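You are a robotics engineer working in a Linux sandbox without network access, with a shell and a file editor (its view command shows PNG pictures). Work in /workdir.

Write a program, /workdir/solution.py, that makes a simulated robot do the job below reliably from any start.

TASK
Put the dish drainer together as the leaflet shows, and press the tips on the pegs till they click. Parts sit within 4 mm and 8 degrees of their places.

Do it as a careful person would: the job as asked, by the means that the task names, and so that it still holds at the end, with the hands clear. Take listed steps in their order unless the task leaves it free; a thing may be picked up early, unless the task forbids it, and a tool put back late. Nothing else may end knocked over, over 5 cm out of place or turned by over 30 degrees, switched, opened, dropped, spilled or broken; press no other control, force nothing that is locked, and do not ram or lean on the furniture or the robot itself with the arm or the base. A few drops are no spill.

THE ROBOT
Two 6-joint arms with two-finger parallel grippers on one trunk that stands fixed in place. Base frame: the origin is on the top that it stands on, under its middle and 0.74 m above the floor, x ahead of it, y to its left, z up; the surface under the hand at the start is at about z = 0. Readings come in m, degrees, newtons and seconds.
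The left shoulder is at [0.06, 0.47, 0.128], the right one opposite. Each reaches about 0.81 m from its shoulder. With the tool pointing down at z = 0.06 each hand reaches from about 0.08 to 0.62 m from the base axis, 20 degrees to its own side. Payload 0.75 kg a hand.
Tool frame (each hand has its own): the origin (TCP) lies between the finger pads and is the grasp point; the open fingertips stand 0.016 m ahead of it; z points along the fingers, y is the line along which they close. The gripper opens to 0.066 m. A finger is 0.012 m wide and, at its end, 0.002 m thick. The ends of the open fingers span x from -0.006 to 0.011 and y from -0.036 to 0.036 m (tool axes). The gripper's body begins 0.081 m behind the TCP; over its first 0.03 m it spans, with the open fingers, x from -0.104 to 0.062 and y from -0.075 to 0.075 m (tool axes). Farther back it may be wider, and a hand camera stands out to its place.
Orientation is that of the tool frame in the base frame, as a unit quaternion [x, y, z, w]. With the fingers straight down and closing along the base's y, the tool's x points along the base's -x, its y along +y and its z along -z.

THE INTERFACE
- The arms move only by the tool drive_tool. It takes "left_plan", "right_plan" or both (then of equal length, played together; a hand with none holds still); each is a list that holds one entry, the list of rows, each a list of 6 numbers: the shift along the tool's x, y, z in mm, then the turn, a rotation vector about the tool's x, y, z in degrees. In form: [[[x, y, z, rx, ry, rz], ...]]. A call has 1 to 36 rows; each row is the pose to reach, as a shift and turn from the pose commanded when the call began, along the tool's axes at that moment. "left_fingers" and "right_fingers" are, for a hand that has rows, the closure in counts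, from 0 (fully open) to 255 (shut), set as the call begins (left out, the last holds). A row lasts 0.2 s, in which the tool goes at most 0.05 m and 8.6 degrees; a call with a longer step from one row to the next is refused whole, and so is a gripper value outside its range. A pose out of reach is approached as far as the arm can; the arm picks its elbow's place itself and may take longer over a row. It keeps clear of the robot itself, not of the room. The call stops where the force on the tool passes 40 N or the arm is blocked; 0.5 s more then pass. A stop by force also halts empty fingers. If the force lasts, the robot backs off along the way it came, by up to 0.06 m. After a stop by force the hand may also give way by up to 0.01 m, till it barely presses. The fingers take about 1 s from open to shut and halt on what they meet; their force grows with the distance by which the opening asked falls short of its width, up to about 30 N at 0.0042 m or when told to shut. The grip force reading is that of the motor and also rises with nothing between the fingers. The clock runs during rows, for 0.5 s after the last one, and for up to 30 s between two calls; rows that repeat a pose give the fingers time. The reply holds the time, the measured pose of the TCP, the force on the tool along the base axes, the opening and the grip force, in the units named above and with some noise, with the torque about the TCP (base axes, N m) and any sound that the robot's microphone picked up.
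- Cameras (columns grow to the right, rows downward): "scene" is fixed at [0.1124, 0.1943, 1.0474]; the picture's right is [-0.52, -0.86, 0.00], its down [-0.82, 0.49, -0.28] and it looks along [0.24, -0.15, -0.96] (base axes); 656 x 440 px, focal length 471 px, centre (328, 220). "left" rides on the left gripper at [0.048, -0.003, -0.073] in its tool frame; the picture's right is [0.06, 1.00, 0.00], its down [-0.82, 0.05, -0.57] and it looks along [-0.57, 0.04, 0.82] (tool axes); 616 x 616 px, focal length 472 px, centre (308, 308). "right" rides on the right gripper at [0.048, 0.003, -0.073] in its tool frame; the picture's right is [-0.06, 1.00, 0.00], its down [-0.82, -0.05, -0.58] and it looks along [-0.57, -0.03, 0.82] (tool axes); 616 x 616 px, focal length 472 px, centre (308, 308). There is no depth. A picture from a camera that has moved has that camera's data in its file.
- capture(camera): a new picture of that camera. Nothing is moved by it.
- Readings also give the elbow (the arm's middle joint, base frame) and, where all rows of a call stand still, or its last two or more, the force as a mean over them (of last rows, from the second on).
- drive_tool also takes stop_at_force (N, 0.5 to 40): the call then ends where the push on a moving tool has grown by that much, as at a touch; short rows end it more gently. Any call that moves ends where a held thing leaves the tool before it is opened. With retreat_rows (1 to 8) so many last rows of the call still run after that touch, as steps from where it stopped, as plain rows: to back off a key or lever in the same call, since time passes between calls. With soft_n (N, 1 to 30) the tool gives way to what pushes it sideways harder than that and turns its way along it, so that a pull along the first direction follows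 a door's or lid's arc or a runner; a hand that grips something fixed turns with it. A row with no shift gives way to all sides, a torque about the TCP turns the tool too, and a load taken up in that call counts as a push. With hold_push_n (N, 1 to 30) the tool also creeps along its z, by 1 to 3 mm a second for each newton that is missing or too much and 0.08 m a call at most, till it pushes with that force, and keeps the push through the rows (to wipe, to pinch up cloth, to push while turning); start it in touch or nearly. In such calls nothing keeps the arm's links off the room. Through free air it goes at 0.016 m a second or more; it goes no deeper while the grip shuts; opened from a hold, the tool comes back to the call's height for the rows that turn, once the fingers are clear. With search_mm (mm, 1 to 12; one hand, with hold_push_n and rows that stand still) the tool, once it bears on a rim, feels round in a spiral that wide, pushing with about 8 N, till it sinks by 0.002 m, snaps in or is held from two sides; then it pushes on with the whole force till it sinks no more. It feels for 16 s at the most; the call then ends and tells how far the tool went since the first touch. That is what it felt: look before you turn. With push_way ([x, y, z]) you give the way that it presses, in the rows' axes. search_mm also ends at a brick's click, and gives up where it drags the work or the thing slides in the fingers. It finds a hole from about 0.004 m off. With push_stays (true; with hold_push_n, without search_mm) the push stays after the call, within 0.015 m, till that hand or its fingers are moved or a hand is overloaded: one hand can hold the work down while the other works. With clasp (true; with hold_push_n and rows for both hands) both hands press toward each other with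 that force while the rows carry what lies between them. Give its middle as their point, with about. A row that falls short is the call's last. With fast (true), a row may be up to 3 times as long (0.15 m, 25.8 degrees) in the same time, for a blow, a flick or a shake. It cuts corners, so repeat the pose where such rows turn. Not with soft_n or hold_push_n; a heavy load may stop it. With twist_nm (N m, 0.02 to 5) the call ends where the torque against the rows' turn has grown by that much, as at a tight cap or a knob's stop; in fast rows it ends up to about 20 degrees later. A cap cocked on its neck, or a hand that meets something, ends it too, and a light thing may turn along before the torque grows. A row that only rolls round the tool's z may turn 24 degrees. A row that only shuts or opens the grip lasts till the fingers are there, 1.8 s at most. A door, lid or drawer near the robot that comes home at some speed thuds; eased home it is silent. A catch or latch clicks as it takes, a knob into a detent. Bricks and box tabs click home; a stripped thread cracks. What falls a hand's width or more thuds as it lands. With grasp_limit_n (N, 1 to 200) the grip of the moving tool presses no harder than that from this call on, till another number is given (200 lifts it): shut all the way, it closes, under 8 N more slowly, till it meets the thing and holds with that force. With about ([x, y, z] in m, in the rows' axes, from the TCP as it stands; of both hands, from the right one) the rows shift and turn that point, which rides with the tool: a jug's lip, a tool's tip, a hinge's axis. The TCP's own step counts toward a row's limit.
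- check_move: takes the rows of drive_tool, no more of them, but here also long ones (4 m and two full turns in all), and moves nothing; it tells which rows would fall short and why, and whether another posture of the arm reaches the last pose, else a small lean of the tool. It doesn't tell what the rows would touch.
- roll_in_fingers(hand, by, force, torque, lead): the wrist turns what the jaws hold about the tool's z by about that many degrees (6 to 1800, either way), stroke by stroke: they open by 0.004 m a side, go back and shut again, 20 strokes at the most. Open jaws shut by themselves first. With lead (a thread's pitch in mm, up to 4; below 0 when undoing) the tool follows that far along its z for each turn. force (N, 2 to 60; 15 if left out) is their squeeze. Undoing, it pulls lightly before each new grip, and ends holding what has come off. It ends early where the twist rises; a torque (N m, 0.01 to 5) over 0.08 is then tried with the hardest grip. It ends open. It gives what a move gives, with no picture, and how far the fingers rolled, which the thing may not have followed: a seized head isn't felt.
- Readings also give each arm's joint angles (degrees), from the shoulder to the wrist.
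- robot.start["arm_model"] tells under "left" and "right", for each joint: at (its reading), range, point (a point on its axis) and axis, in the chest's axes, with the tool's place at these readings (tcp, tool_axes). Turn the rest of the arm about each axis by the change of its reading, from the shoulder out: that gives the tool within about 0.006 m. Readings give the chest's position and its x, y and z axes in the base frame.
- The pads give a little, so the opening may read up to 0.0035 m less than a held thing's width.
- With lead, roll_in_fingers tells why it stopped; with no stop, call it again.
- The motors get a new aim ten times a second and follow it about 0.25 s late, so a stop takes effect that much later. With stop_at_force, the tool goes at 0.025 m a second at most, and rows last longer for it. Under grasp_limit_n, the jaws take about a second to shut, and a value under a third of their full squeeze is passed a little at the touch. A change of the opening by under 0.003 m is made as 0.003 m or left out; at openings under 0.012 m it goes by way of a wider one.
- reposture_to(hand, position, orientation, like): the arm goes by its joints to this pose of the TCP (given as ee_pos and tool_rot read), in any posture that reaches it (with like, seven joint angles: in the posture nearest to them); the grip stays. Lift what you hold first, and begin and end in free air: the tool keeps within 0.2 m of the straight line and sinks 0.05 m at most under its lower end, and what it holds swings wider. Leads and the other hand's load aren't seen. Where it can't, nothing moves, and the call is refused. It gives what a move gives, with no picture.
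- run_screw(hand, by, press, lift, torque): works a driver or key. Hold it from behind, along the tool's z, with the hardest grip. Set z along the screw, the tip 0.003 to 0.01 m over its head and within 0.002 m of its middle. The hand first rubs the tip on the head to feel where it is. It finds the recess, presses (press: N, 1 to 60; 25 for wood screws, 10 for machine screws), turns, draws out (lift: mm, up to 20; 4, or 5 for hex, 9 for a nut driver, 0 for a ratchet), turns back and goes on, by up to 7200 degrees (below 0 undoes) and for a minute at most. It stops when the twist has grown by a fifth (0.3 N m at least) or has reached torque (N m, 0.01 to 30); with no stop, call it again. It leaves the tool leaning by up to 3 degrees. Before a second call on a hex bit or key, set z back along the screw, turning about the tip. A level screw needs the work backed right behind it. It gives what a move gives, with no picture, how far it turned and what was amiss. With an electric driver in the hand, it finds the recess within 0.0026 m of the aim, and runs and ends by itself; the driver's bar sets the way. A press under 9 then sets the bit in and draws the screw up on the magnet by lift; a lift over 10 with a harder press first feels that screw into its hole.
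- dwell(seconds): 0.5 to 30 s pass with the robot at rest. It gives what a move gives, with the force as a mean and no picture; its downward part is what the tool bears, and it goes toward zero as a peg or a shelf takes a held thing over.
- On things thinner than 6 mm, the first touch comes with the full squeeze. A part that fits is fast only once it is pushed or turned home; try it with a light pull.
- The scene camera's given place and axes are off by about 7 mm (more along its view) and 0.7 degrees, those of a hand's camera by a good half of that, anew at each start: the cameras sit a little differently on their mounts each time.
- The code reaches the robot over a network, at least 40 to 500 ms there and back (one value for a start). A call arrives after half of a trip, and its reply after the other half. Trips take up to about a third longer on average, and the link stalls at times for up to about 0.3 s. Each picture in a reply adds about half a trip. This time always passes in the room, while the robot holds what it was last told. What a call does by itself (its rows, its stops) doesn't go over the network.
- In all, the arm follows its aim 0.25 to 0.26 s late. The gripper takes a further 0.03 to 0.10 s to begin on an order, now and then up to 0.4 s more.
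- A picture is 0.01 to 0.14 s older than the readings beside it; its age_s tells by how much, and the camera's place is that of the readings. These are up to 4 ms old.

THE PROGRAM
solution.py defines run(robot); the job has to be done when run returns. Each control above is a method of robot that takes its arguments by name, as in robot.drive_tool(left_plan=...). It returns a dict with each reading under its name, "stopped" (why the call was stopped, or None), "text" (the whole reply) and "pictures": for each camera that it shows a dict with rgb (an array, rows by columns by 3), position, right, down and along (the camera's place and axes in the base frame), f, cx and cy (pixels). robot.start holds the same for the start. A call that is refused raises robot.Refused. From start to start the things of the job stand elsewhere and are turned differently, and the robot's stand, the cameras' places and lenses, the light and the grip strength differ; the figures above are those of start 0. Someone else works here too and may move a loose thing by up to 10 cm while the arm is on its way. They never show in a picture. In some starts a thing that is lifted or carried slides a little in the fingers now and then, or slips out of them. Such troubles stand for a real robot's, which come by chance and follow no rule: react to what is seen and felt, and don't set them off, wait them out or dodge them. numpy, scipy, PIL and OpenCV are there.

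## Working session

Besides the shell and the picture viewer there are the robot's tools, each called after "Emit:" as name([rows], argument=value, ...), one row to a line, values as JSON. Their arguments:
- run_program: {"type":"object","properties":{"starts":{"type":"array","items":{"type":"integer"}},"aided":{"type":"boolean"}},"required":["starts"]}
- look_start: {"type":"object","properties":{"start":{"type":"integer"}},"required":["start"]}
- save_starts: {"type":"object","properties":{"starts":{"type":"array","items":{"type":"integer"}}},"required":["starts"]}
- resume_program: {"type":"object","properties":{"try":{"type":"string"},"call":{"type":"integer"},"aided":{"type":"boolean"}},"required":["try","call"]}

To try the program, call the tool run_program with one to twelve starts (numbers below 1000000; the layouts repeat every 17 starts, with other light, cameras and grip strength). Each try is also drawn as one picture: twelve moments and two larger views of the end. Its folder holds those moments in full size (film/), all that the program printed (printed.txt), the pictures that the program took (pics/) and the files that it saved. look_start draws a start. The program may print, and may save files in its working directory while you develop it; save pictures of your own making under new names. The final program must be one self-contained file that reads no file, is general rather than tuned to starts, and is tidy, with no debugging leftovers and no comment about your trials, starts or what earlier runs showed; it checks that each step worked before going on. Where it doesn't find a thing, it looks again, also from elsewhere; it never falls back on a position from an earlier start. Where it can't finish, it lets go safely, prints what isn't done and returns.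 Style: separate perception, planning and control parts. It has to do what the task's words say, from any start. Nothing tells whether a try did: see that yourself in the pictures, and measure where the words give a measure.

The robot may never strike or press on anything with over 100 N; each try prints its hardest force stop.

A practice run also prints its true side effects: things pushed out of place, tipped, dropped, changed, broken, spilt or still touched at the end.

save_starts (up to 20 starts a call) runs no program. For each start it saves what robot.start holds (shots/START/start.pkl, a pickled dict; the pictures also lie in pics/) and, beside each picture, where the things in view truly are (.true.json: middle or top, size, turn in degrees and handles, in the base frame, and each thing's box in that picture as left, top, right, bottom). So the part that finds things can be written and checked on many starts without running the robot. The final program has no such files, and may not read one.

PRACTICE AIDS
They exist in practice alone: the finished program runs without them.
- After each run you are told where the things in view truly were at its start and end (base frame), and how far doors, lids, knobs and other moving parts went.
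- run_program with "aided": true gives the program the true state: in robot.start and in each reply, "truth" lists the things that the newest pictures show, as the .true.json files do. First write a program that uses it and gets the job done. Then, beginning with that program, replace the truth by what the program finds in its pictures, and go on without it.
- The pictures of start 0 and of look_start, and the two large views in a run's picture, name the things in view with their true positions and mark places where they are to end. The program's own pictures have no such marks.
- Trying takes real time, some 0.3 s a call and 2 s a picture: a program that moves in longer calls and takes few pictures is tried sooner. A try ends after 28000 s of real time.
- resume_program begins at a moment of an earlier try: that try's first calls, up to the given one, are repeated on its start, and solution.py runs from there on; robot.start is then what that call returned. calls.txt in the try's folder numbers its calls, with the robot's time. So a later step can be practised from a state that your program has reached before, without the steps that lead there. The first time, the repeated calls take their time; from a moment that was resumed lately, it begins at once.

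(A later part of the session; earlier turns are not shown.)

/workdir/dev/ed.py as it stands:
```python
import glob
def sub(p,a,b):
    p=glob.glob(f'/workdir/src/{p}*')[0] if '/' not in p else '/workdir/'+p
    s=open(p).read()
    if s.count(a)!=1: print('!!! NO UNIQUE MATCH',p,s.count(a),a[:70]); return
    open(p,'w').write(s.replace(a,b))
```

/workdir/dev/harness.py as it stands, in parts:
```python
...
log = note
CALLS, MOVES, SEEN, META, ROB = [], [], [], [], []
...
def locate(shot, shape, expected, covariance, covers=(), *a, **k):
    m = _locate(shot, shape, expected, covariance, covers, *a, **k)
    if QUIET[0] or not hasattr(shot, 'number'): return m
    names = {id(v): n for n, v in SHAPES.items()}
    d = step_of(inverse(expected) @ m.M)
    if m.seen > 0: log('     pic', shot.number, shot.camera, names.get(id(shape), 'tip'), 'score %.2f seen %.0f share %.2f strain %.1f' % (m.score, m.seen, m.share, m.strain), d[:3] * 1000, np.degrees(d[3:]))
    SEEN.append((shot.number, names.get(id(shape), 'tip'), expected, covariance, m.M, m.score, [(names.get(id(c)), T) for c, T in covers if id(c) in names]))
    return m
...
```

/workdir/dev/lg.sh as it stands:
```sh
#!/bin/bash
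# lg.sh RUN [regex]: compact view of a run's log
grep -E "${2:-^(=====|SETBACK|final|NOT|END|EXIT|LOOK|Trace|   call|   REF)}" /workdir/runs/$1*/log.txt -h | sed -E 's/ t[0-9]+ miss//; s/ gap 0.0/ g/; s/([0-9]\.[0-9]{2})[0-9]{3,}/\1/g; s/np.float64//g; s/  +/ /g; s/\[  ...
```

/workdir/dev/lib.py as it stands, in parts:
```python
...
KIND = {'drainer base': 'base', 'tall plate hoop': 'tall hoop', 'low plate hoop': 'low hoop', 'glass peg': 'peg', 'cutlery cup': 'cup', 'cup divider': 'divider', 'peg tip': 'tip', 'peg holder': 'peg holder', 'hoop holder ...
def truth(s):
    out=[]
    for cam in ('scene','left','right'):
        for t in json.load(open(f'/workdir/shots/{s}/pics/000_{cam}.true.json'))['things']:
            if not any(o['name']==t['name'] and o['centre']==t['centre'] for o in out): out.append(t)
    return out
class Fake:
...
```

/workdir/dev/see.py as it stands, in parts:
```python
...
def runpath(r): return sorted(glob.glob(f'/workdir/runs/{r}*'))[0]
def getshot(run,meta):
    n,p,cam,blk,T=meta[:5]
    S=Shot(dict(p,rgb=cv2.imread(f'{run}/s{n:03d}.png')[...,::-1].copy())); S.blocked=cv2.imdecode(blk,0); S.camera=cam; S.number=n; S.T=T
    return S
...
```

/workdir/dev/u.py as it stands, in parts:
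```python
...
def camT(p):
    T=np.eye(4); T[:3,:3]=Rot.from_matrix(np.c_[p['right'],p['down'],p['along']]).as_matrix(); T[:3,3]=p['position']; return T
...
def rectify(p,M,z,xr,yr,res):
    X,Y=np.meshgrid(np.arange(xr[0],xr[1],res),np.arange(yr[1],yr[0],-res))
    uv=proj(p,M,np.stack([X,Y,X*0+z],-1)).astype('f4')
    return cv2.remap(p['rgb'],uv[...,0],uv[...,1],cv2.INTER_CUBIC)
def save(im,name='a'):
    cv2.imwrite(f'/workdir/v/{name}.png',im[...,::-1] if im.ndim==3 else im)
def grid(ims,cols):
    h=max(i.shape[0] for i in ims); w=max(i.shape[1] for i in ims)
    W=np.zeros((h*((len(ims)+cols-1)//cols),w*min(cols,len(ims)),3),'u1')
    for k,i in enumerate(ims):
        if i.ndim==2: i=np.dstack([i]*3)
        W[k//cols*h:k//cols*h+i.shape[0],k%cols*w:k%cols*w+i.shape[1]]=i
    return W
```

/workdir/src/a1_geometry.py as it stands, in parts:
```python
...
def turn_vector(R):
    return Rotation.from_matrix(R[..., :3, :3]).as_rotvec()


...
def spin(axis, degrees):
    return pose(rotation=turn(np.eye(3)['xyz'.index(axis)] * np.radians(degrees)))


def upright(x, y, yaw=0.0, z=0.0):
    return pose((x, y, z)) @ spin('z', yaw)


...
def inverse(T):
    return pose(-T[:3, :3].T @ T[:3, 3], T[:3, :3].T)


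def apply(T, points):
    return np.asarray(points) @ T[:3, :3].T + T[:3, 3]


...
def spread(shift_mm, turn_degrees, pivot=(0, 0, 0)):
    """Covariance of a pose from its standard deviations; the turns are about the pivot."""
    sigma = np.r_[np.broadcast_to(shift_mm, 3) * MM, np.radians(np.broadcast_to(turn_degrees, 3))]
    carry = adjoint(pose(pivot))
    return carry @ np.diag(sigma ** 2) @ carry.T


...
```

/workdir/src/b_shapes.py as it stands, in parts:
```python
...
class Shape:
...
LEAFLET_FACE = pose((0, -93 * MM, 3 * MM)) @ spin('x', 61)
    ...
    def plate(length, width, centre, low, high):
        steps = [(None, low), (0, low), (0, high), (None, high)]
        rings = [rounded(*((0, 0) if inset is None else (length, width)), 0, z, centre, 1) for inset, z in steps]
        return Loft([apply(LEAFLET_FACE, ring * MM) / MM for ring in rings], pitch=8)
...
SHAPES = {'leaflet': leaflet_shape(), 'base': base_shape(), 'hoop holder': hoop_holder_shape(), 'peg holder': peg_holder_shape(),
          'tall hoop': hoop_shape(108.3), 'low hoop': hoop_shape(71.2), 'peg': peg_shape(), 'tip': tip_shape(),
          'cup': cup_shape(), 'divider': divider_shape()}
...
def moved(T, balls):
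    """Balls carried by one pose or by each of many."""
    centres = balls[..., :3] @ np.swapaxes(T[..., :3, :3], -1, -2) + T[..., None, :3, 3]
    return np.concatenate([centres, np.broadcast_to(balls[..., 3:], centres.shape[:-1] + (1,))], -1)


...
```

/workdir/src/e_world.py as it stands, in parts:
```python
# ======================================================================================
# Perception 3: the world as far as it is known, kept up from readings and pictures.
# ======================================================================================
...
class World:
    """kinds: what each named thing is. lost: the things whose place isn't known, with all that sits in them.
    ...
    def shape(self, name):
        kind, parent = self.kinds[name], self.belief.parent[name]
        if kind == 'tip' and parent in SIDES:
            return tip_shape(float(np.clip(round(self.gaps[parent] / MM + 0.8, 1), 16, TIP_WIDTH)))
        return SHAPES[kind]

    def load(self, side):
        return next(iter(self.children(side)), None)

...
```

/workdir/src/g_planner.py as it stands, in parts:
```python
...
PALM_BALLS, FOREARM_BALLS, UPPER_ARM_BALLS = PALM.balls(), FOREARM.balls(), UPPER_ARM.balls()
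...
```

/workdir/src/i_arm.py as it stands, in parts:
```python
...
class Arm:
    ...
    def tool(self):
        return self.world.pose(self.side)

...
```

```bash
cd /workdir; for s in 5 12 11; do echo "--- $s"; dev/lg.sh 018_start$s "search|check|   call|NOT|tall|pic.*leaflet" 150 | head -48; done
```

```text
--- 5
 search 1 scene base 0.63/0.82(206,-31,-180) 0.42/0.85(206,-17,0) 0.29/0.99(277,-17,5) 0.26/0.99(277,-17,-175)
 check base [0.63]
 check base [0.67]
 search 13 scene leaflet 0.46/1.00(583,42,-115) 0.45/1.00(621,62,-107) 0.32/1.00(674,187,-115) 0.32/1.00(548,-84,-111)
 search 13 scene hoop holder 0.61/0.96(301,214,124) 0.60/0.96(290,214,107) 0.44/0.98(322,162,112) 0.34/1.00(322,203,28)
 search 13 scene peg holder 0.28/0.74(270,203,113) 0.26/0.67(342,193,-150) 0.24/0.78(426,-15,-88) 0.18/0.64(290,162,102)
 search 13 scene cup 0.52/0.66(324,-561,171) 0.33/0.92(277,188,118) 0.31/0.73(277,235,161) 0.33/0.53(418,-338,91)
 search 13 scene tip 0.69/1.00(223,-218,0) 0.67/1.00(311,-291,0) 0.64/1.00(623,-239,0) 0.57/1.00(639,-234,0)
 search 13 scene tip 0.67/1.00(311,-291,0) 0.64/1.00(212,-223,0) 0.64/1.00(623,-239,0) 0.57/1.00(639,-234,0)
 search 13 scene tip 0.64/1.00(212,-223,0) 0.64/1.00(623,-239,0) 0.61/1.00(301,-291,0) 0.57/1.00(639,-234,0)
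 pic 14 left leaflet score 0.42 seen 5608 share 0.88 strain 20.7 [-11.89 4.52 4.52] [0.27 -0.11 3.51]
 pic 14 left leaflet score 0.45 seen 5604 share 0.88 strain 37.2 [-11.86 3.84 3.51] [-0.6 -0.26 3.79]
 check leaflet [0.41]
 pic 15 left leaflet score 0.38 seen 5704 share 0.87 strain 36.0 [0.11 0.27 2.33] [0.06 -0.22 0.39]
 pic 15 left leaflet score 0.49 seen 5682 share 0.87 strain 103.2 [-3.03 -4.16 5.99] [-0.49 0.07 1.02]
 pic 16 right leaflet score 0.35 seen 5808 share 0.84 strain 95.3 [3.3 5.13 3.15] [-0.26 0.11 0.39]
 pic 16 right leaflet score 0.39 seen 5803 share 0.84 strain 38.1 [2.82 4.16 2.2] [-0.89 0.05 0.66]
 check leaflet [0.0, 0.0]
 check hoop holder [0.59]
 check hoop holder [0.62]
 check cup [0.64]
 check cup [0.59]
 check tip 1 [0.64]
 check tip 1 [0.59]
 check tip 2 [0.61]
 check tip 2 [0.63]
 check tip 3 []
 search 25 scene leaflet 0.47/1.00(584,43,-111) 0.46/1.00(621,64,-103) 0.33/1.00(674,187,-115) 0.31/1.00(566,-65,-107)
 search 25 scene peg holder 0.21/0.72(342,193,-150) 0.21/0.76(270,203,113) 0.15/0.90(353,130,-162) 0.15/1.00(374,-275,11)
 search 25 scene tip 0.65/1.00(212,-223,0) 0.62/1.00(301,-291,0) 0.62/1.00(628,-239,0) 0.46/1.00(644,-234,0)
 pic 26 left leaflet score 0.41 seen 4869 share 0.76 strain 43.1 [19.14 -25.12 6.5] [0.39 -0.64 -8.59]
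 pic 26 left leaflet score 0.41 seen 4856 share 0.76 strain 38.5 [19.09 -25.22 6.59] [0.36 -0.65 -8.61]
 pic 27 right leaflet score 0.38 seen 6415 share 0.93 strain 115.2 [24.58 -25.25 10.28] [-0.87 0.7 -8.]
 pic 27 right leaflet score 0.16 seen 6388 share 0.93 strain 21.7 [15. -7.86 3.82] [-0.61 0.48 -7.38]
 check leaflet [0.0, 0.0]
 check tip 3 []
 search 28 right leaflet 0.28/0.20(258,-425,-94) 0.10/0.46(438,-467,-111) 0.10/0.42(420,-521,-111) 0.08/0.47(384,-447,-107)
 search 28 right peg holder 0.45/0.79(415,-338,-99) 0.34/0.70(415,-327,85) 0.25/1.00(405,-390,-99) 0.13/0.98(384,-442,-105)
 search 28 right tip 0.26/0.48(405,-468,0) 0.09/1.00(348,-400,0) 0.07/0.76(446,-410,0) 0.07/0.77(462,-343,0)
 check peg holder [0.57]
 check peg holder [0.52]
 search 31 right leaflet 0.07/0.39(182,332,-119) 0.07/0.35(144,256,-131) 0.06/0.34(130,450,-90) 0.05/0.29(253,383,-131)
 search 31 right tip 0.17/0.77(353,302,0) 0.22/0.38(332,286,0) 0.07/0.75(368,260,0) 0.07/0.58(270,307,0)
 search 32 left leaflet 0.09/0.37(145,402,-127) 0.07/0.49(203,431,-94) 0.08/0.38(257,356,-99) 0.05/0.49(202,371,-111)
 search 32 left tip 0.14/0.76(150,510,0) 0.09/0.73(150,432,0) 0.06/1.00(171,489,0) 0.06/1.00(223,557,0)
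 search 33 left leaflet 0.12/0.62(148,30,-94) 0.12/0.60(148,-23,-90) 0.11/0.57(148,86,-90) 0.13/0.47(127,-31,-58)
 search 33 left tip 0.19/0.53(62,0,0) 0.13/0.48(56,-26,0) 0.14/0.36(56,26,0) 0.09/0.50(62,-93,0)
 search 34 right leaflet 0.12/0.30(203,-569,-90) 0.07/0.39(289,-483,-46) 0.06/0.39(254,-485,-54) 0.04/0.40(203,-439,-82)
--- 12
 search 1 scene base 0.58/1.00(363,26,88) 0.38/1.00(363,26,-92) 0.18/1.00(320,84,0) 0.15/1.00(649,-446,-180)
 check base [0.65]
 check base [0.62]
 search 13 scene leaflet 0.47/0.98(658,51,-86) 0.37/0.96(567,31,-90) 0.33/1.00(676,-93,-82) 0.32/1.00(658,-97,-94)
 search 13 scene hoop holder 0.60/1.00(290,328,107) 0.39/0.96(301,297,107) 0.31/0.92(301,266,95) 0.25/1.00(322,307,11)
 search 13 scene peg holder 0.59/1.00(436,-244,-94) 0.25/0.82(332,297,11) 0.25/0.82(332,297,-162) 0.26/0.54(270,328,-77)
 search 13 scene cup 0.45/1.00(453,-438,171) 0.44/1.00(453,-438,0) 0.44/0.79(330,141,86) 0.31/0.70(582,83,102)
 search 13 scene tip 0.65/1.00(306,-416,0) 0.65/1.00(660,-234,0) 0.62/1.00(249,-379,0) 0.26/0.67(478,-348,0)
 search 13 scene tip 0.65/1.00(660,-234,0) 0.62/1.00(249,-379,0) 0.26/0.67(478,-348,0) 0.19/0.79(582,-135,0)
 search 13 scene tip 0.62/1.00(249,-379,0) 0.26/0.67(478,-348,0) 0.19/0.79(582,-135,0) 0.14/0.79(571,16,0)
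 pic 14 left leaflet score 0.26 seen 5406 share 0.85 strain 11.8 [10.17 0.14 1.93] [-0.24 -0.02 -0.05]
 pic 14 left leaflet score 0.34 seen 5310 share 0.83 strain 34.2 [3.64 -7.23 4.46] [-0.49 -0.35 -0.55]
 pic 15 right leaflet score 0.34 seen 6161 share 0.94 strain 57.1 [2.83 -6.92 5.47] [-0.5 0.24 -0.04]
 pic 15 right leaflet score 0.22 seen 6366 share 0.96 strain 14.5 [-3.69 -4.18 3.27] [-0.24 -0. -1.48]
 check leaflet [0.0, 0.0]
 check hoop holder [0.53]
 check hoop holder [0.55]
 check peg holder [0.59]
 check peg holder [0.57]
 check cup [0.63]
 check cup [0.53]
 check tip 1 [0.65]
 check tip 1 [0.67]
 check tip 2 []
 check tip 3 [0.65]
 check tip 3 [0.74]
 search 26 scene leaflet 0.47/0.98(658,51,-86) 0.36/0.96(567,31,-90) 0.32/1.00(676,-93,-82) 0.32/1.00(658,-97,-94)
 search 26 scene tip 0.28/1.00(623,130,0) 0.26/1.00(587,-135,0) 0.16/0.68(582,-46,0) 0.12/0.68(348,380,0)
 pic 27 right leaflet score 0.16 seen 6109 share 0.87 strain 11.4 [-6.58 -26.22 2.91] [0.4 -0.04 -6.83]
 pic 27 right leaflet score 0.17 seen 5962 share 0.84 strain 16.7 [5.79 -51.46 -2.64] [-0.51 -0.18 -5.27]
 pic 28 left leaflet score 0.19 seen 5953 share 0.89 strain 16.0 [-13.13 -28.83 -2.61] [-0.63 0.11 -3.9]
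 pic 28 left leaflet score 0.20 seen 5937 share 0.89 strain 16.4 [-13.21 -29.06 -2.56] [-0.74 0.15 -3.83]
 check leaflet [0.0, 0.0]
 search 29 right leaflet 0.09/0.48(256,-503,-111) 0.08/0.44(221,-479,-94) 0.07/0.45(201,-486,-115) 0.12/0.19(107,-400,-131)
 search 29 right tip 0.67/0.72(254,-358,0) 0.67/0.70(306,-400,0) 0.15/0.96(290,-416,0) 0.18/0.50(160,-499,0)
 check tip 2 [0.64]
 check tip 2 [0.63]
 search 32 right leaflet 0.10/0.60(676,-464,-103) 0.11/0.47(749,-464,-103) 0.13/0.35(731,-587,-90) 0.04/0.65(511,-599,-70)
 search 33 left leaflet 0.08/0.51(239,310,-74) 0.10/0.40(166,311,-70) 0.07/0.45(239,319,-103) 0.08/0.41(311,299,-107)
 search 34 left leaflet 0.14/0.40(312,-5,-90) 0.13/0.39(294,-27,-103) 0.10/0.43(312,87,-86) 0.09/0.48(239,30,-94)
 search 35 left leaflet 0.05/0.73(184,553,-111) 0.07/0.32(73,550,-62) 0.03/0.65(236,549,-123) 0.03/0.55(203,538,-99)
 search 36 right leaflet 0.12/0.51(199,-393,-50) 0.13/0.28(252,-501,-46) 0.08/0.29(384,-302,-107) 0.05/0.46(167,-333,-90)
 search 37 scene leaflet 0.47/0.98(658,50,-90) 0.37/0.96(567,31,-90) 0.33/1.00(676,-93,-82) 0.32/1.00(658,-97,-94)
 search 38 left leaflet 0.18/0.26(221,328,-74) 0.05/0.40(148,310,-74) 0.05/0.30(73,442,-58) 0.04/0.33(56,367,-66)
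 search 39 left leaflet 0.19/0.39(767,468,-90) 0.18/0.41(767,524,-86) 0.15/0.41(749,597,-86) 0.12/0.47(658,561,-86)
 search 40 right leaflet 0.19/0.36(57,-625,-94) 0.11/0.35(76,-496,-90) 0.07/0.57(111,-582,-74) 0.09/0.35(94,-554,-99)
 search 41 right leaflet 0.15/0.47(562,-527,-131) 0.11/0.54(653,-527,-131) 0.15/0.37(749,-498,-94) 0.07/0.46(731,-590,-99)
 search 42 left leaflet 0.28/0.53(658,33,-86) 0.21/0.63(658,-23,-90) 0.19/0.68(658,-96,-90) 0.18/0.65(549,-22,-86)
--- 11
 call 1 drive_tool None ['head pan, tilt: [-4.0, 53.6]']
 call 2 reposture_to None ['head pan, tilt: [-4.0, 53.6]']
 call 3 drive_tool None ['head pan, tilt: [-4.0, 53.6]']
 call 4 reposture_to None ['head pan, tilt: [-4.0, 53.6]']
 search 1 scene base 0.53/0.97(234,26,-14) 0.36/0.97(234,26,166) 0.35/0.97(292,12,166) 0.27/0.87(163,41,-14)
 call 6 drive_tool None ['head pan, tilt: [-4.0, 53.6]']
 check base [0.56]
 call 8 drive_tool None ['head pan, tilt: [-4.0, 53.6]']
 check base [0.59]
 call 10 drive_tool None ['head pan, tilt: [-4.0, 53.6]']
 call 12 drive_tool None ['head pan, tilt: [-4.0, 53.6]']
 call 14 drive_tool None ['head pan, tilt: [-4.0, 53.6]']
 call 15 drive_tool None ['head pan, tilt: [-4.0, 53.6]']
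 call 17 drive_tool None ['head pan, tilt: [-4.0, 53.6]']
 call 18 drive_tool None ['head pan, tilt: [-4.0, 53.6]']
 call 20 drive_tool None ['head pan, tilt: [-4.0, 53.6]']
 call 22 drive_tool None ['head pan, tilt: [-4.0, 53.6]']
 call 23 drive_tool None ['head pan, tilt: [-4.0, 53.6]']
 call 25 drive_tool None ['head pan, tilt: [-4.0, 53.6]']
 call 26 drive_tool None ['head pan, tilt: [-4.0, 53.6]']
 call 28 drive_tool None ['head pan, tilt: [-4.0, 53.6]']
 call 29 drive_tool None ['head pan, tilt: [-4.0, 53.6]']
 call 31 drive_tool None ['head pan, tilt: [-4.0, 53.6]']
 call 32 drive_tool None ['head pan, tilt: [-4.0, 53.6]']
 call 33 drive_tool None ['head pan, tilt: [-4.0, 53.6]']
 search 13 scene leaflet 0.44/1.00(676,104,-90) 0.31/1.00(549,102,-99) 0.29/1.00(676,-22,-86) 0.27/1.00(658,-26,-99)
 search 13 scene hoop holder 0.52/1.00(457,286,84) 0.26/1.00(498,286,168) 0.22/1.00(478,234,163) 0.18/1.00(519,-286,6)
 search 13 scene peg holder 0.39/1.00(467,-244,-82) 0.38/1.00(488,-244,-99) 0.25/0.86(488,234,0) 0.17/0.64(592,78,108)
 search 13 scene cup 0.39/0.86(324,42,171) 0.38/1.00(201,-163,134) 0.36/0.88(318,-46,161) 0.36/1.00(547,112,161)
 search 13 scene tip 0.64/1.00(472,-36,0) 0.59/1.00(363,-364,0) 0.54/1.00(483,63,0) 0.47/0.77(587,-395,0)
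 search 13 scene tip 0.59/1.00(363,-364,0) 0.54/1.00(483,63,0) 0.47/1.00(462,-36,0) 0.47/0.77(587,-395,0)
 search 13 scene tip 0.54/1.00(483,63,0) 0.47/1.00(462,-36,0) 0.47/0.77(587,-395,0) 0.31/1.00(353,-353,0)
 call 36 drive_tool None ['head pan, tilt: [-4.0, 53.6]']
 call 37 drive_tool None ['head pan, tilt: [-4.0, 53.6]']
 pic 14 left leaflet score 0.38 seen 5577 share 0.83 strain 50.6 [-6.81 -11.85 6.91] [-0.07 -0.52 1.03]
 pic 14 left leaflet score 0.38 seen 5601 share 0.83 strain 44.8 [-6.84 -12.12 6.9] [-0.19 -0.49 1.06]
 call 39 drive_tool None ['head pan, tilt: [-4.0, 53.6]']
 call 40 drive_tool None ['head pan, tilt: [-4.0, 53.6]']
 pic 15 right leaflet score 0.26 seen 5717 share 0.82 strain 28.2 [-1.17 -14.63 6.3] [0.62 0.17 0.49]
 pic 15 right leaflet score 0.49 seen 5668 share 0.81 strain 130.8 [-2.96 -14.24 10.21] [-0.96 0.18 2.08]
 check leaflet [0.0, 0.0]
 call 42 drive_tool None ['head pan, tilt: [-4.0, 53.6]']
 check hoop holder [0.48]
 call 44 drive_tool None ['head pan, tilt: [-4.0, 53.6]']
 call 45 drive_tool None ['head pan, tilt: [-4.0, 53.6]']
 check hoop holder [0.62]
 call 47 drive_tool None ['head pan, tilt: [-4.0, 53.6]']
 call 48 drive_tool None ['head pan, tilt: [-4.0, 53.6]']
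```

```bash
cd /workdir; for s in 5 12; do echo "--- $s"; tail -7 runs/018_start$s/log.txt | cut -c1-420; tail -4 runs/018_start$s/calls.txt | cut -c1-200; done; cd dev; python - <<'E'
from lib import *
for s in (5,12):
    M,C=pickle.load(open(f'/workdir/runs/018_start{s}/moves.pkl','rb'))
    for c in C[-5:]: print(c[0],c[1],round(c[2]),c[3],np.degrees(c[4]).round(1),np.degrees(c[5]).round(1),c[6],c[7])
E
```

```text
--- 5
     pic 38 right leaflet score 0.15 seen 5928 share 0.87 strain 5.2 [ -3.96 -12.04   1.41] [ 0.18 -0.28  0.13]
  check leaflet [0.0, 0.0]
     search 39 left leaflet 0.08/0.68(94,-534,-94) 0.08/0.41(162,-320,-50) 0.05/0.40(35,-436,-131) 0.03/0.72(94,-478,-90)
     search 39 left tip 0.12/0.89(98,-369,0) 0.10/0.93(25,-369,0) 0.09/1.00(171,-598,0) 0.09/0.84(212,-598,0)
   call 112 drive_tool stopped in row 16 (left hand): the force on the tool passed its limit at 40 N (the readings are from after the stop); the commanded pose is now the measured one ['stops so far: 1, the hardest at 40 N', 'stopped in row 16 (left hand): the force on the tool passed its limit at 40 N (the readings are from after the stop); the commanded pose is now the measured one']
NOT FINISHED the left arm stopped: stopped in row 16 (left hand): the force on the tool passed its limit at 40 N (the readings are from after the stop); the commanded pose is now the measured one
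END real 197 sim 298 calls 112 pics 39
109 282.6 s capture
110 289.2 s drive_tool
111 293.8 s drive_tool
112 297.6 s drive_tool
--- 12
     search 51 right leaflet 0.07/0.36(146,-577,-58) 0.09/0.23(130,-586,-86) 0.09/0.21(130,-438,-78) 0.06/0.27(112,-443,-94)
     search 52 left leaflet 0.35/0.46(658,195,-90) 0.23/0.48(764,276,-123) 0.27/0.34(658,323,-90) 0.24/0.38(494,249,-94)
     pic 53 left leaflet score 0.31 seen 4808 share 0.75 strain 24.1 [ 13.41 -19.56   7.18] [ 0.52 -0.01  3.86]
     pic 53 left leaflet score 0.24 seen 4917 share 0.77 strain 9.9 [  3.13 -14.41   4.59] [0.52 0.09 4.42]
   call 145 drive_tool None ['right hand out of reach, approached as far as the arm can: row 2 (row 2: joint 5 at its end (1 is at the shoulder); short by 0.012 m and 0.0 degrees)']
NOT FINISHED the right arm stopped: out of reach
END real 253 sim 390 calls 145 pics 53
142 383.4 s capture
143 388.4 s drive_tool
144 388.6 s capture
145 390.5 s drive_tool
107 left 279 True [-79.4 -52.3  41.   15.6  23.5 101.6] [-79.3 -51.9  42.3  15.4  23.9 101.3] [-1.9, 14.6, -4.6] [0.12, 0.2, 0.08]
108 left 282 True [-90.1 -31.6  36.6  23.2  17.7 131.6] [-89.9 -31.3  37.7  23.4  17.5 131.4] [0.0, 4.2, 1.3] [-0.14, 0.07, -0.05]
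110 left 289 True [-59.7 -61.2  51.6  13.8  33.   71. ] [-59.7 -59.3  51.9  13.6  32.9  71.9] [7.0, -11.8, 4.4] [-0.04, -0.24, -0.07]
111 left 294 True [-15.3 -89.5  73.7   0.7  55.3 -18.8] [-15.6 -88.2  73.7   0.9  55.7 -18.3] [8.4, -2.4, 5.8] [0.15, -0.09, -0.05]
112 left 298 False [   6.9 -108.7   89.2  -10.7   71.   -79.9] [   6.9 -108.7   89.2  -10.7   71.   -79.9] [-3.8, -0.7, -5.7] [0.02, 0.08, 0.18]
139 left 374 True [  56.8 -124.1  103.6   -3.6  111.3 -100.2] [  57.4 -124.2  104.5   -3.8  111.2 -100.5] [-2.0, -1.6, -4.2] [0.03, -0.1, 0.13]
140 left 379 True [ -46.9 -110.7   84.8   27.9  115.9  -85.7] [ -46.8 -110.8   85.9   27.9  115.7  -86.4] [0.1, 2.5, -6.1] [-0.03, -0.14, 0.1]
141 left 383 True [-59.5 -43.   36.3  16.8 110.8 -51.7] [-59.2 -41.1  36.7  16.9 110.8 -51. ] [9.5, -15.5, 2.6] [0.12, 0.1, -0.08]
143 left 388 True [-45.4 -59.5  31.6  22.8 105.4 -17.5] [-45.6 -57.8  32.3  22.5 105.5 -17.9] [2.6, -4.1, -1.5] [0.01, 0.14, 0.13]
145 right 390 False [-122.7 -113.1  112.2  -19.6  125.3  -76.4] [-122.7 -113.1  112.2  -19.6  125.3  -76.4] [1.4, -0.3, -4.5] [-0.14, 0.06, -0.02]
```

View /workdir/runs/018_start5/film.png

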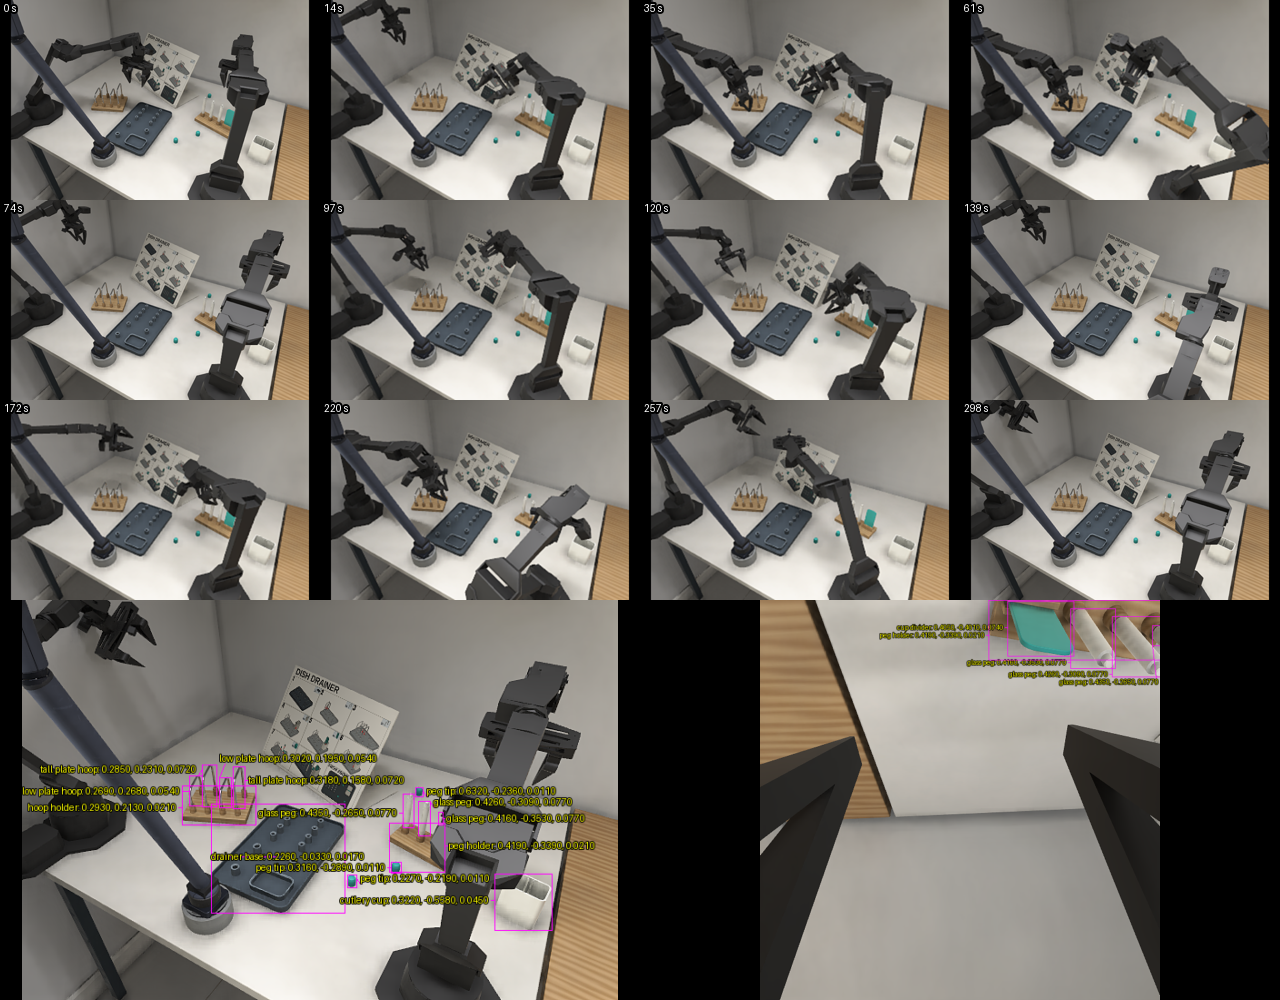

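```bash
cd /workdir/dev; cat > p2.py <<'E'
from lib import *
ims=[]
for s in range(17):
    p=Fake(s).start['pictures']['scene']; p={k:(np.array(v) if isinstance(v,list) else v) for k,v in p.items()}
    M=inverse(camT(p)); res=0.006
    im=rectify(p,M,0,(-0.25,1.05),(-0.95,0.95),res); im=np.ascontiguousarray((255*(im/255.)**.7).astype('u1'))
    for y in (0.6,0.7,0.8,-0.6,-0.7): 
        v=int((0.95-y)/res); im[v,::4]=(255,0,0)
    for x in (0,0.8,0.9): im[::4,int((x+0.25)/res)]=(0,0,255)
    cv2.putText(im,str(s),(3,14),0,.5,(255,255,0),1); ims.append(im)
save(grid(ims,6))
w=World(Fake(5)); L=w.linkages['left']
M,C=pickle.load(open(f'/workdir/runs/018_start5/moves.pkl','rb'))
q=C[-1][5]; print(moved(L.tool(q),PALM_BALLS)[:,1].max()+.02, L.tool(q)[:3,3])
E
python p2.py
```

```text
0.5906787867560916 [0.3703 0.4718 0.3648]
```

View /workdir/v/a.png

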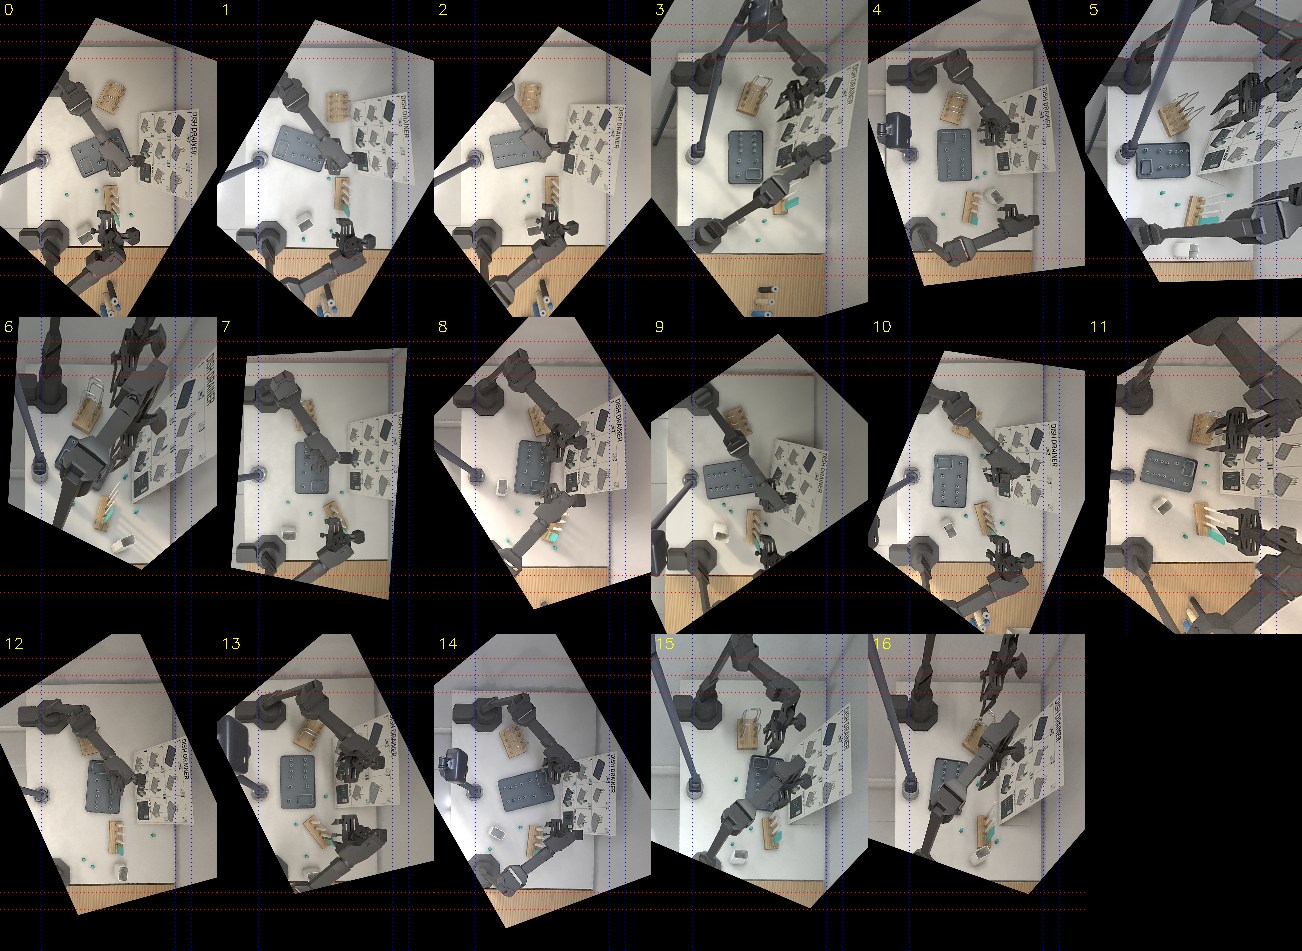

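```bash
cd /workdir/dev; cat > p3.py <<'E'
from lib import *
from scipy.ndimage import gaussian_filter1d as g1
for s in range(17):
    p=Fake(s).start['pictures']['scene']; p={k:(np.array(v) if isinstance(v,list) else v) for k,v in p.items()}
    M=inverse(camT(p)); res=0.002
    im=rectify(p,M,0,(-0.25,1.05),(-0.95,0.95),res).astype(float); L=np.log(im.mean(2)+15); ok=cv2.erode((im.sum(2)>0).astype('u1'),np.ones((9,9)))>0
    gy=np.where(ok,np.gradient(g1(L,1.5,0),axis=0),np.nan); gx=np.where(ok,np.gradient(g1(L,1.5,1),axis=1),np.nan)
    X=np.arange(-0.25,1.05,res)[:L.shape[1]]; Y=np.arange(0.95,-0.95,-res)[:L.shape[0]]
    import warnings; warnings.simplefilter('ignore')
    py=np.nan_to_num(np.nanmean(gy[:,(X>0.1)&(X<0.68)],1)); px=np.nan_to_num(np.nanmean(gx[(Y>-.5)&(Y<.55)],0))
    def pk(p,A,lo,hi,sg):
        m=(A>lo)&(A<hi); return A[m][np.argmax(sg*p[m])]
    lf=[t for t in truth(s) if 'leaflet' in t['name']][0]; T=upright(*lf['centre'][:2],lf['yaw'])
    far=max(t['centre'][0] for t in truth(s) if t['name'] in KIND and 'leaflet' not in t['name'])
    print(s,'left %.3f right %.3f back %.3f front %.3f'%(pk(py,Y,.5,.75,1),pk(py,Y,-.7,-.45,-1),pk(px,X,.62,.9,-1),pk(px,X,-.24,-.02,1)),'leaflet x %.3f max %.3f far %.3f'%(T[0,3],apply(T,SHAPES['leaflet'].vertices)[:,0].max(),far), lf.get('size'))
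ims=[]
for s in (3,5,16,15):
    p=Fake(s).start['pictures']['scene']; p={k:(np.array(v) if isinstance(v,list) else v) for k,v in p.items()}
    res=.003
    im=rectify(p,inverse(camT(p)),-.74,(-0.6,.6),(0.2,1.1),res); im=np.ascontiguousarray((255*(im/255.)**.6).astype('u1'))
    for y in (0.6,0.7,0.8): im[int((1.1-y)/res),::4]=(255,0,0)
    ims.append(im)
save(grid(ims,2))
E
python p3.py
```

```text
0 left 0.672 right -0.524 back 0.788 front -0.088 leaflet x 0.671 max 0.729 far 0.530 [0.42, 0.193, 0.265]
1 left 0.666 right -0.532 back 0.768 front -0.084 leaflet x 0.648 max 0.724 far 0.487 [0.42, 0.193, 0.265]
2 left 0.670 right -0.516 back 0.778 front -0.092 leaflet x 0.635 max 0.715 far 0.457 [0.42, 0.193, 0.265]
3 left 0.640 right -0.566 back 0.794 front -0.100 leaflet x 0.597 max 0.684 far 0.510 [0.42, 0.193, 0.265]
4 left 0.648 right -0.550 back 0.734 front -0.144 leaflet x 0.595 max 0.671 far 0.477 [0.42, 0.193, 0.265]
5 left 0.584 right -0.612 back 0.756 front -0.114 leaflet x 0.598 max 0.721 far 0.632 [0.42, 0.193, 0.265]
6 left 0.666 right -0.526 back 0.768 front -0.104 leaflet x 0.647 max 0.705 far 0.574 [0.42, 0.193, 0.265]
7 left 0.676 right -0.504 back 0.836 front -0.090 leaflet x 0.637 max 0.691 far 0.501 [0.42, 0.193, 0.265]
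8 left 0.656 right -0.544 back 0.794 front -0.088 leaflet x 0.610 max 0.675 far 0.485 [0.42, 0.193, 0.265]
9 left 0.604 right -0.594 back 0.724 front -0.162 leaflet x 0.574 max 0.654 far 0.452 [0.42, 0.193, 0.265]
10 left 0.676 right -0.514 back 0.796 front -0.190 leaflet x 0.599 max 0.661 far 0.540 [0.42, 0.193, 0.265]
11 left 0.658 right -0.518 back 0.774 front -0.098 leaflet x 0.664 max 0.722 far 0.486 [0.42, 0.193, 0.265]
12 left 0.652 right -0.544 back 0.752 front -0.094 leaflet x 0.648 max 0.713 far 0.656 [0.42, 0.193, 0.265]
13 left 0.684 right -0.530 back 0.838 front -0.194 leaflet x 0.535 max 0.593 far 0.387 [0.42, 0.193, 0.265]
14 left 0.606 right -0.574 back 0.842 front -0.148 leaflet x 0.625 max 0.679 far 0.588 [0.42, 0.193, 0.265]
15 left 0.674 right -0.520 back 0.790 front -0.080 leaflet x 0.653 max 0.711 far 0.459 [0.42, 0.193, 0.265]
16 left 0.662 right -0.526 back 0.784 front -0.088 leaflet x 0.625 max 0.683 far 0.516 [0.42, 0.193, 0.265]
```

View /workdir/v/a.png

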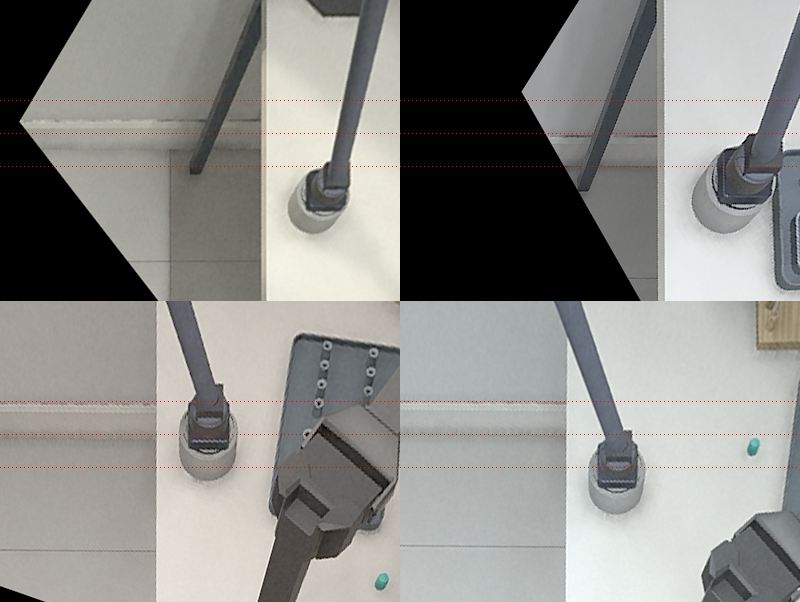

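```bash
cd /workdir/dev; cat > p4.py <<'E'
from see import *
out=[];ims=[]
for s,pics in ((5,(14,15,16)),(12,(14,15)),(11,(14,15))):
    run=runpath(f'018_start{s}'); META,SEEN=pickle.load(open(run+'/seen.pkl','rb')); M={m[0]:m for m in META}
    lf=[t for t in truth(s) if 'leaflet' in t['name']][0]; T=upright(*lf['centre'][:2],lf['yaw'])
    for n in pics:
        S=getshot(run,M[n]); E=inverse(S.T)@T
        m=locate(S,SHAPES['leaflet'],E,spread(6,1.0,(0,0,.13)),(),5)
        F=inverse(T)@S.T@m.M@LEAFLET_FACE
        print(s,n,'%.2f'%m.score,(F[:3,3]*1000).round(1),np.degrees(turn_vector(F)).round(1),(apply(F,[0,.1485,0])*1000).round(1))
        if (s,n) in ((5,15),(11,15)):
            G=S.T@m.M@LEAFLET_FACE; p=M[n][1]; p=dict(p,rgb=S.rgb,cx=p['cx']-.5,cy=p['cy']-.5)
            im=np.ascontiguousarray(rectify(p,m.M@LEAFLET_FACE,0,(-.225,.225),(-.015,.312),.0007))
            for x in (-210,210,-196,-66,-65,65,66,196): im[::5,int((x+225)/.7)]=(255,0,0)
            for y in (0,297,9,93,94.5,178.5,180,264): im[int((312-y)/.7),::5]=(255,0,0)
            ims.append(im)
save(grid(ims,2))
E
python p4.py
```

```text
5 14 0.46 [  -0.5 -103.4    9.4] [58.6 -0.7 -0.9] [  0.5 -26.2 136.3]
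5 15 0.53 [  -4.1 -105.6   11.1] [59.6  0.2 -0.5] [ -2.9 -30.5 139.2]
5 16 0.41 [  2.2 -97.4   7.2] [59.6 -0.4 -0.3] [  2.5 -22.3 135.3]
12 14 0.38 [ -3.4 -94.3  11.5] [58.5 -0.2  0.4] [ -4.5 -16.6 138.1]
12 15 0.42 [  0.8 -93.9  16. ] [59.4  0.   0.4] [ -0.  -18.4 143.9]
11 14 0.48 [ -8.  -97.3  14.7] [60.   0.6  0.6] [ -8.6 -22.9 143.3]
11 15 0.49 [ -0.9 -95.   12.3] [59.3 -0.2  0.6] [ -2.4 -19.2 140. ]
```

View /workdir/v/a.png

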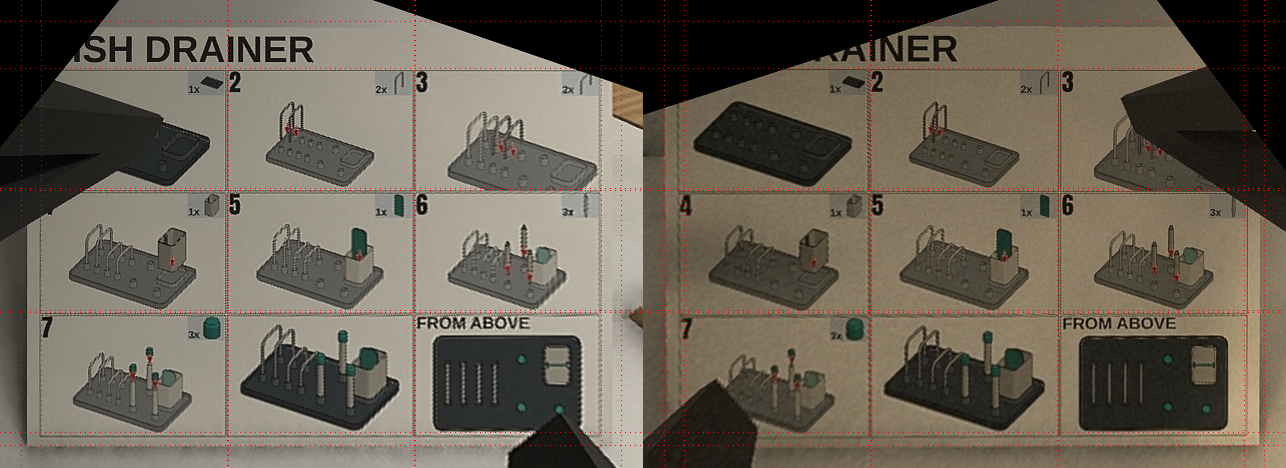

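```bash
cd /workdir/dev; python - <<'E'
from ed import sub
sub('b_',"plate(130, 84, (131 * i, 51 + 85.5 * j), 0, 0.2)","plate(133, 86, (134.2 * i, 50.8 + 87.3 * j), 0, 0.2)")
sub('b_',"spin('x', 61)","spin('x', 60)")
E
python p4.py
```

```text
5 14 0.57 [   0.1 -101.2    7.5] [59.6  0.6 -0.5] [  1.9 -25.9 135.5]
5 15 0.55 [  -0.1 -102.9    3.6] [59.4  0.3 -0.5] [  1.3 -27.2 131.3]
5 16 0.48 [  1.4 -97.4   6.8] [60.  -0.5 -0.5] [  1.9 -23.3 135.5]
12 14 0.46 [ -3.4 -92.8   8.7] [59.5  0.5  0.4] [ -3.7 -17.4 136.6]
12 15 0.48 [ -3.7 -91.8   9.6] [60.   0.2  0.4] [ -4.3 -17.5 138.1]
11 14 0.51 [ -6.  -94.8   7.8] [59.7  0.8  0.6] [ -6.3 -19.9 136. ]
11 15 0.52 [ -4.8 -93.7   6.2] [59.7  0.2  0.5] [ -5.6 -18.8 134.4]
```

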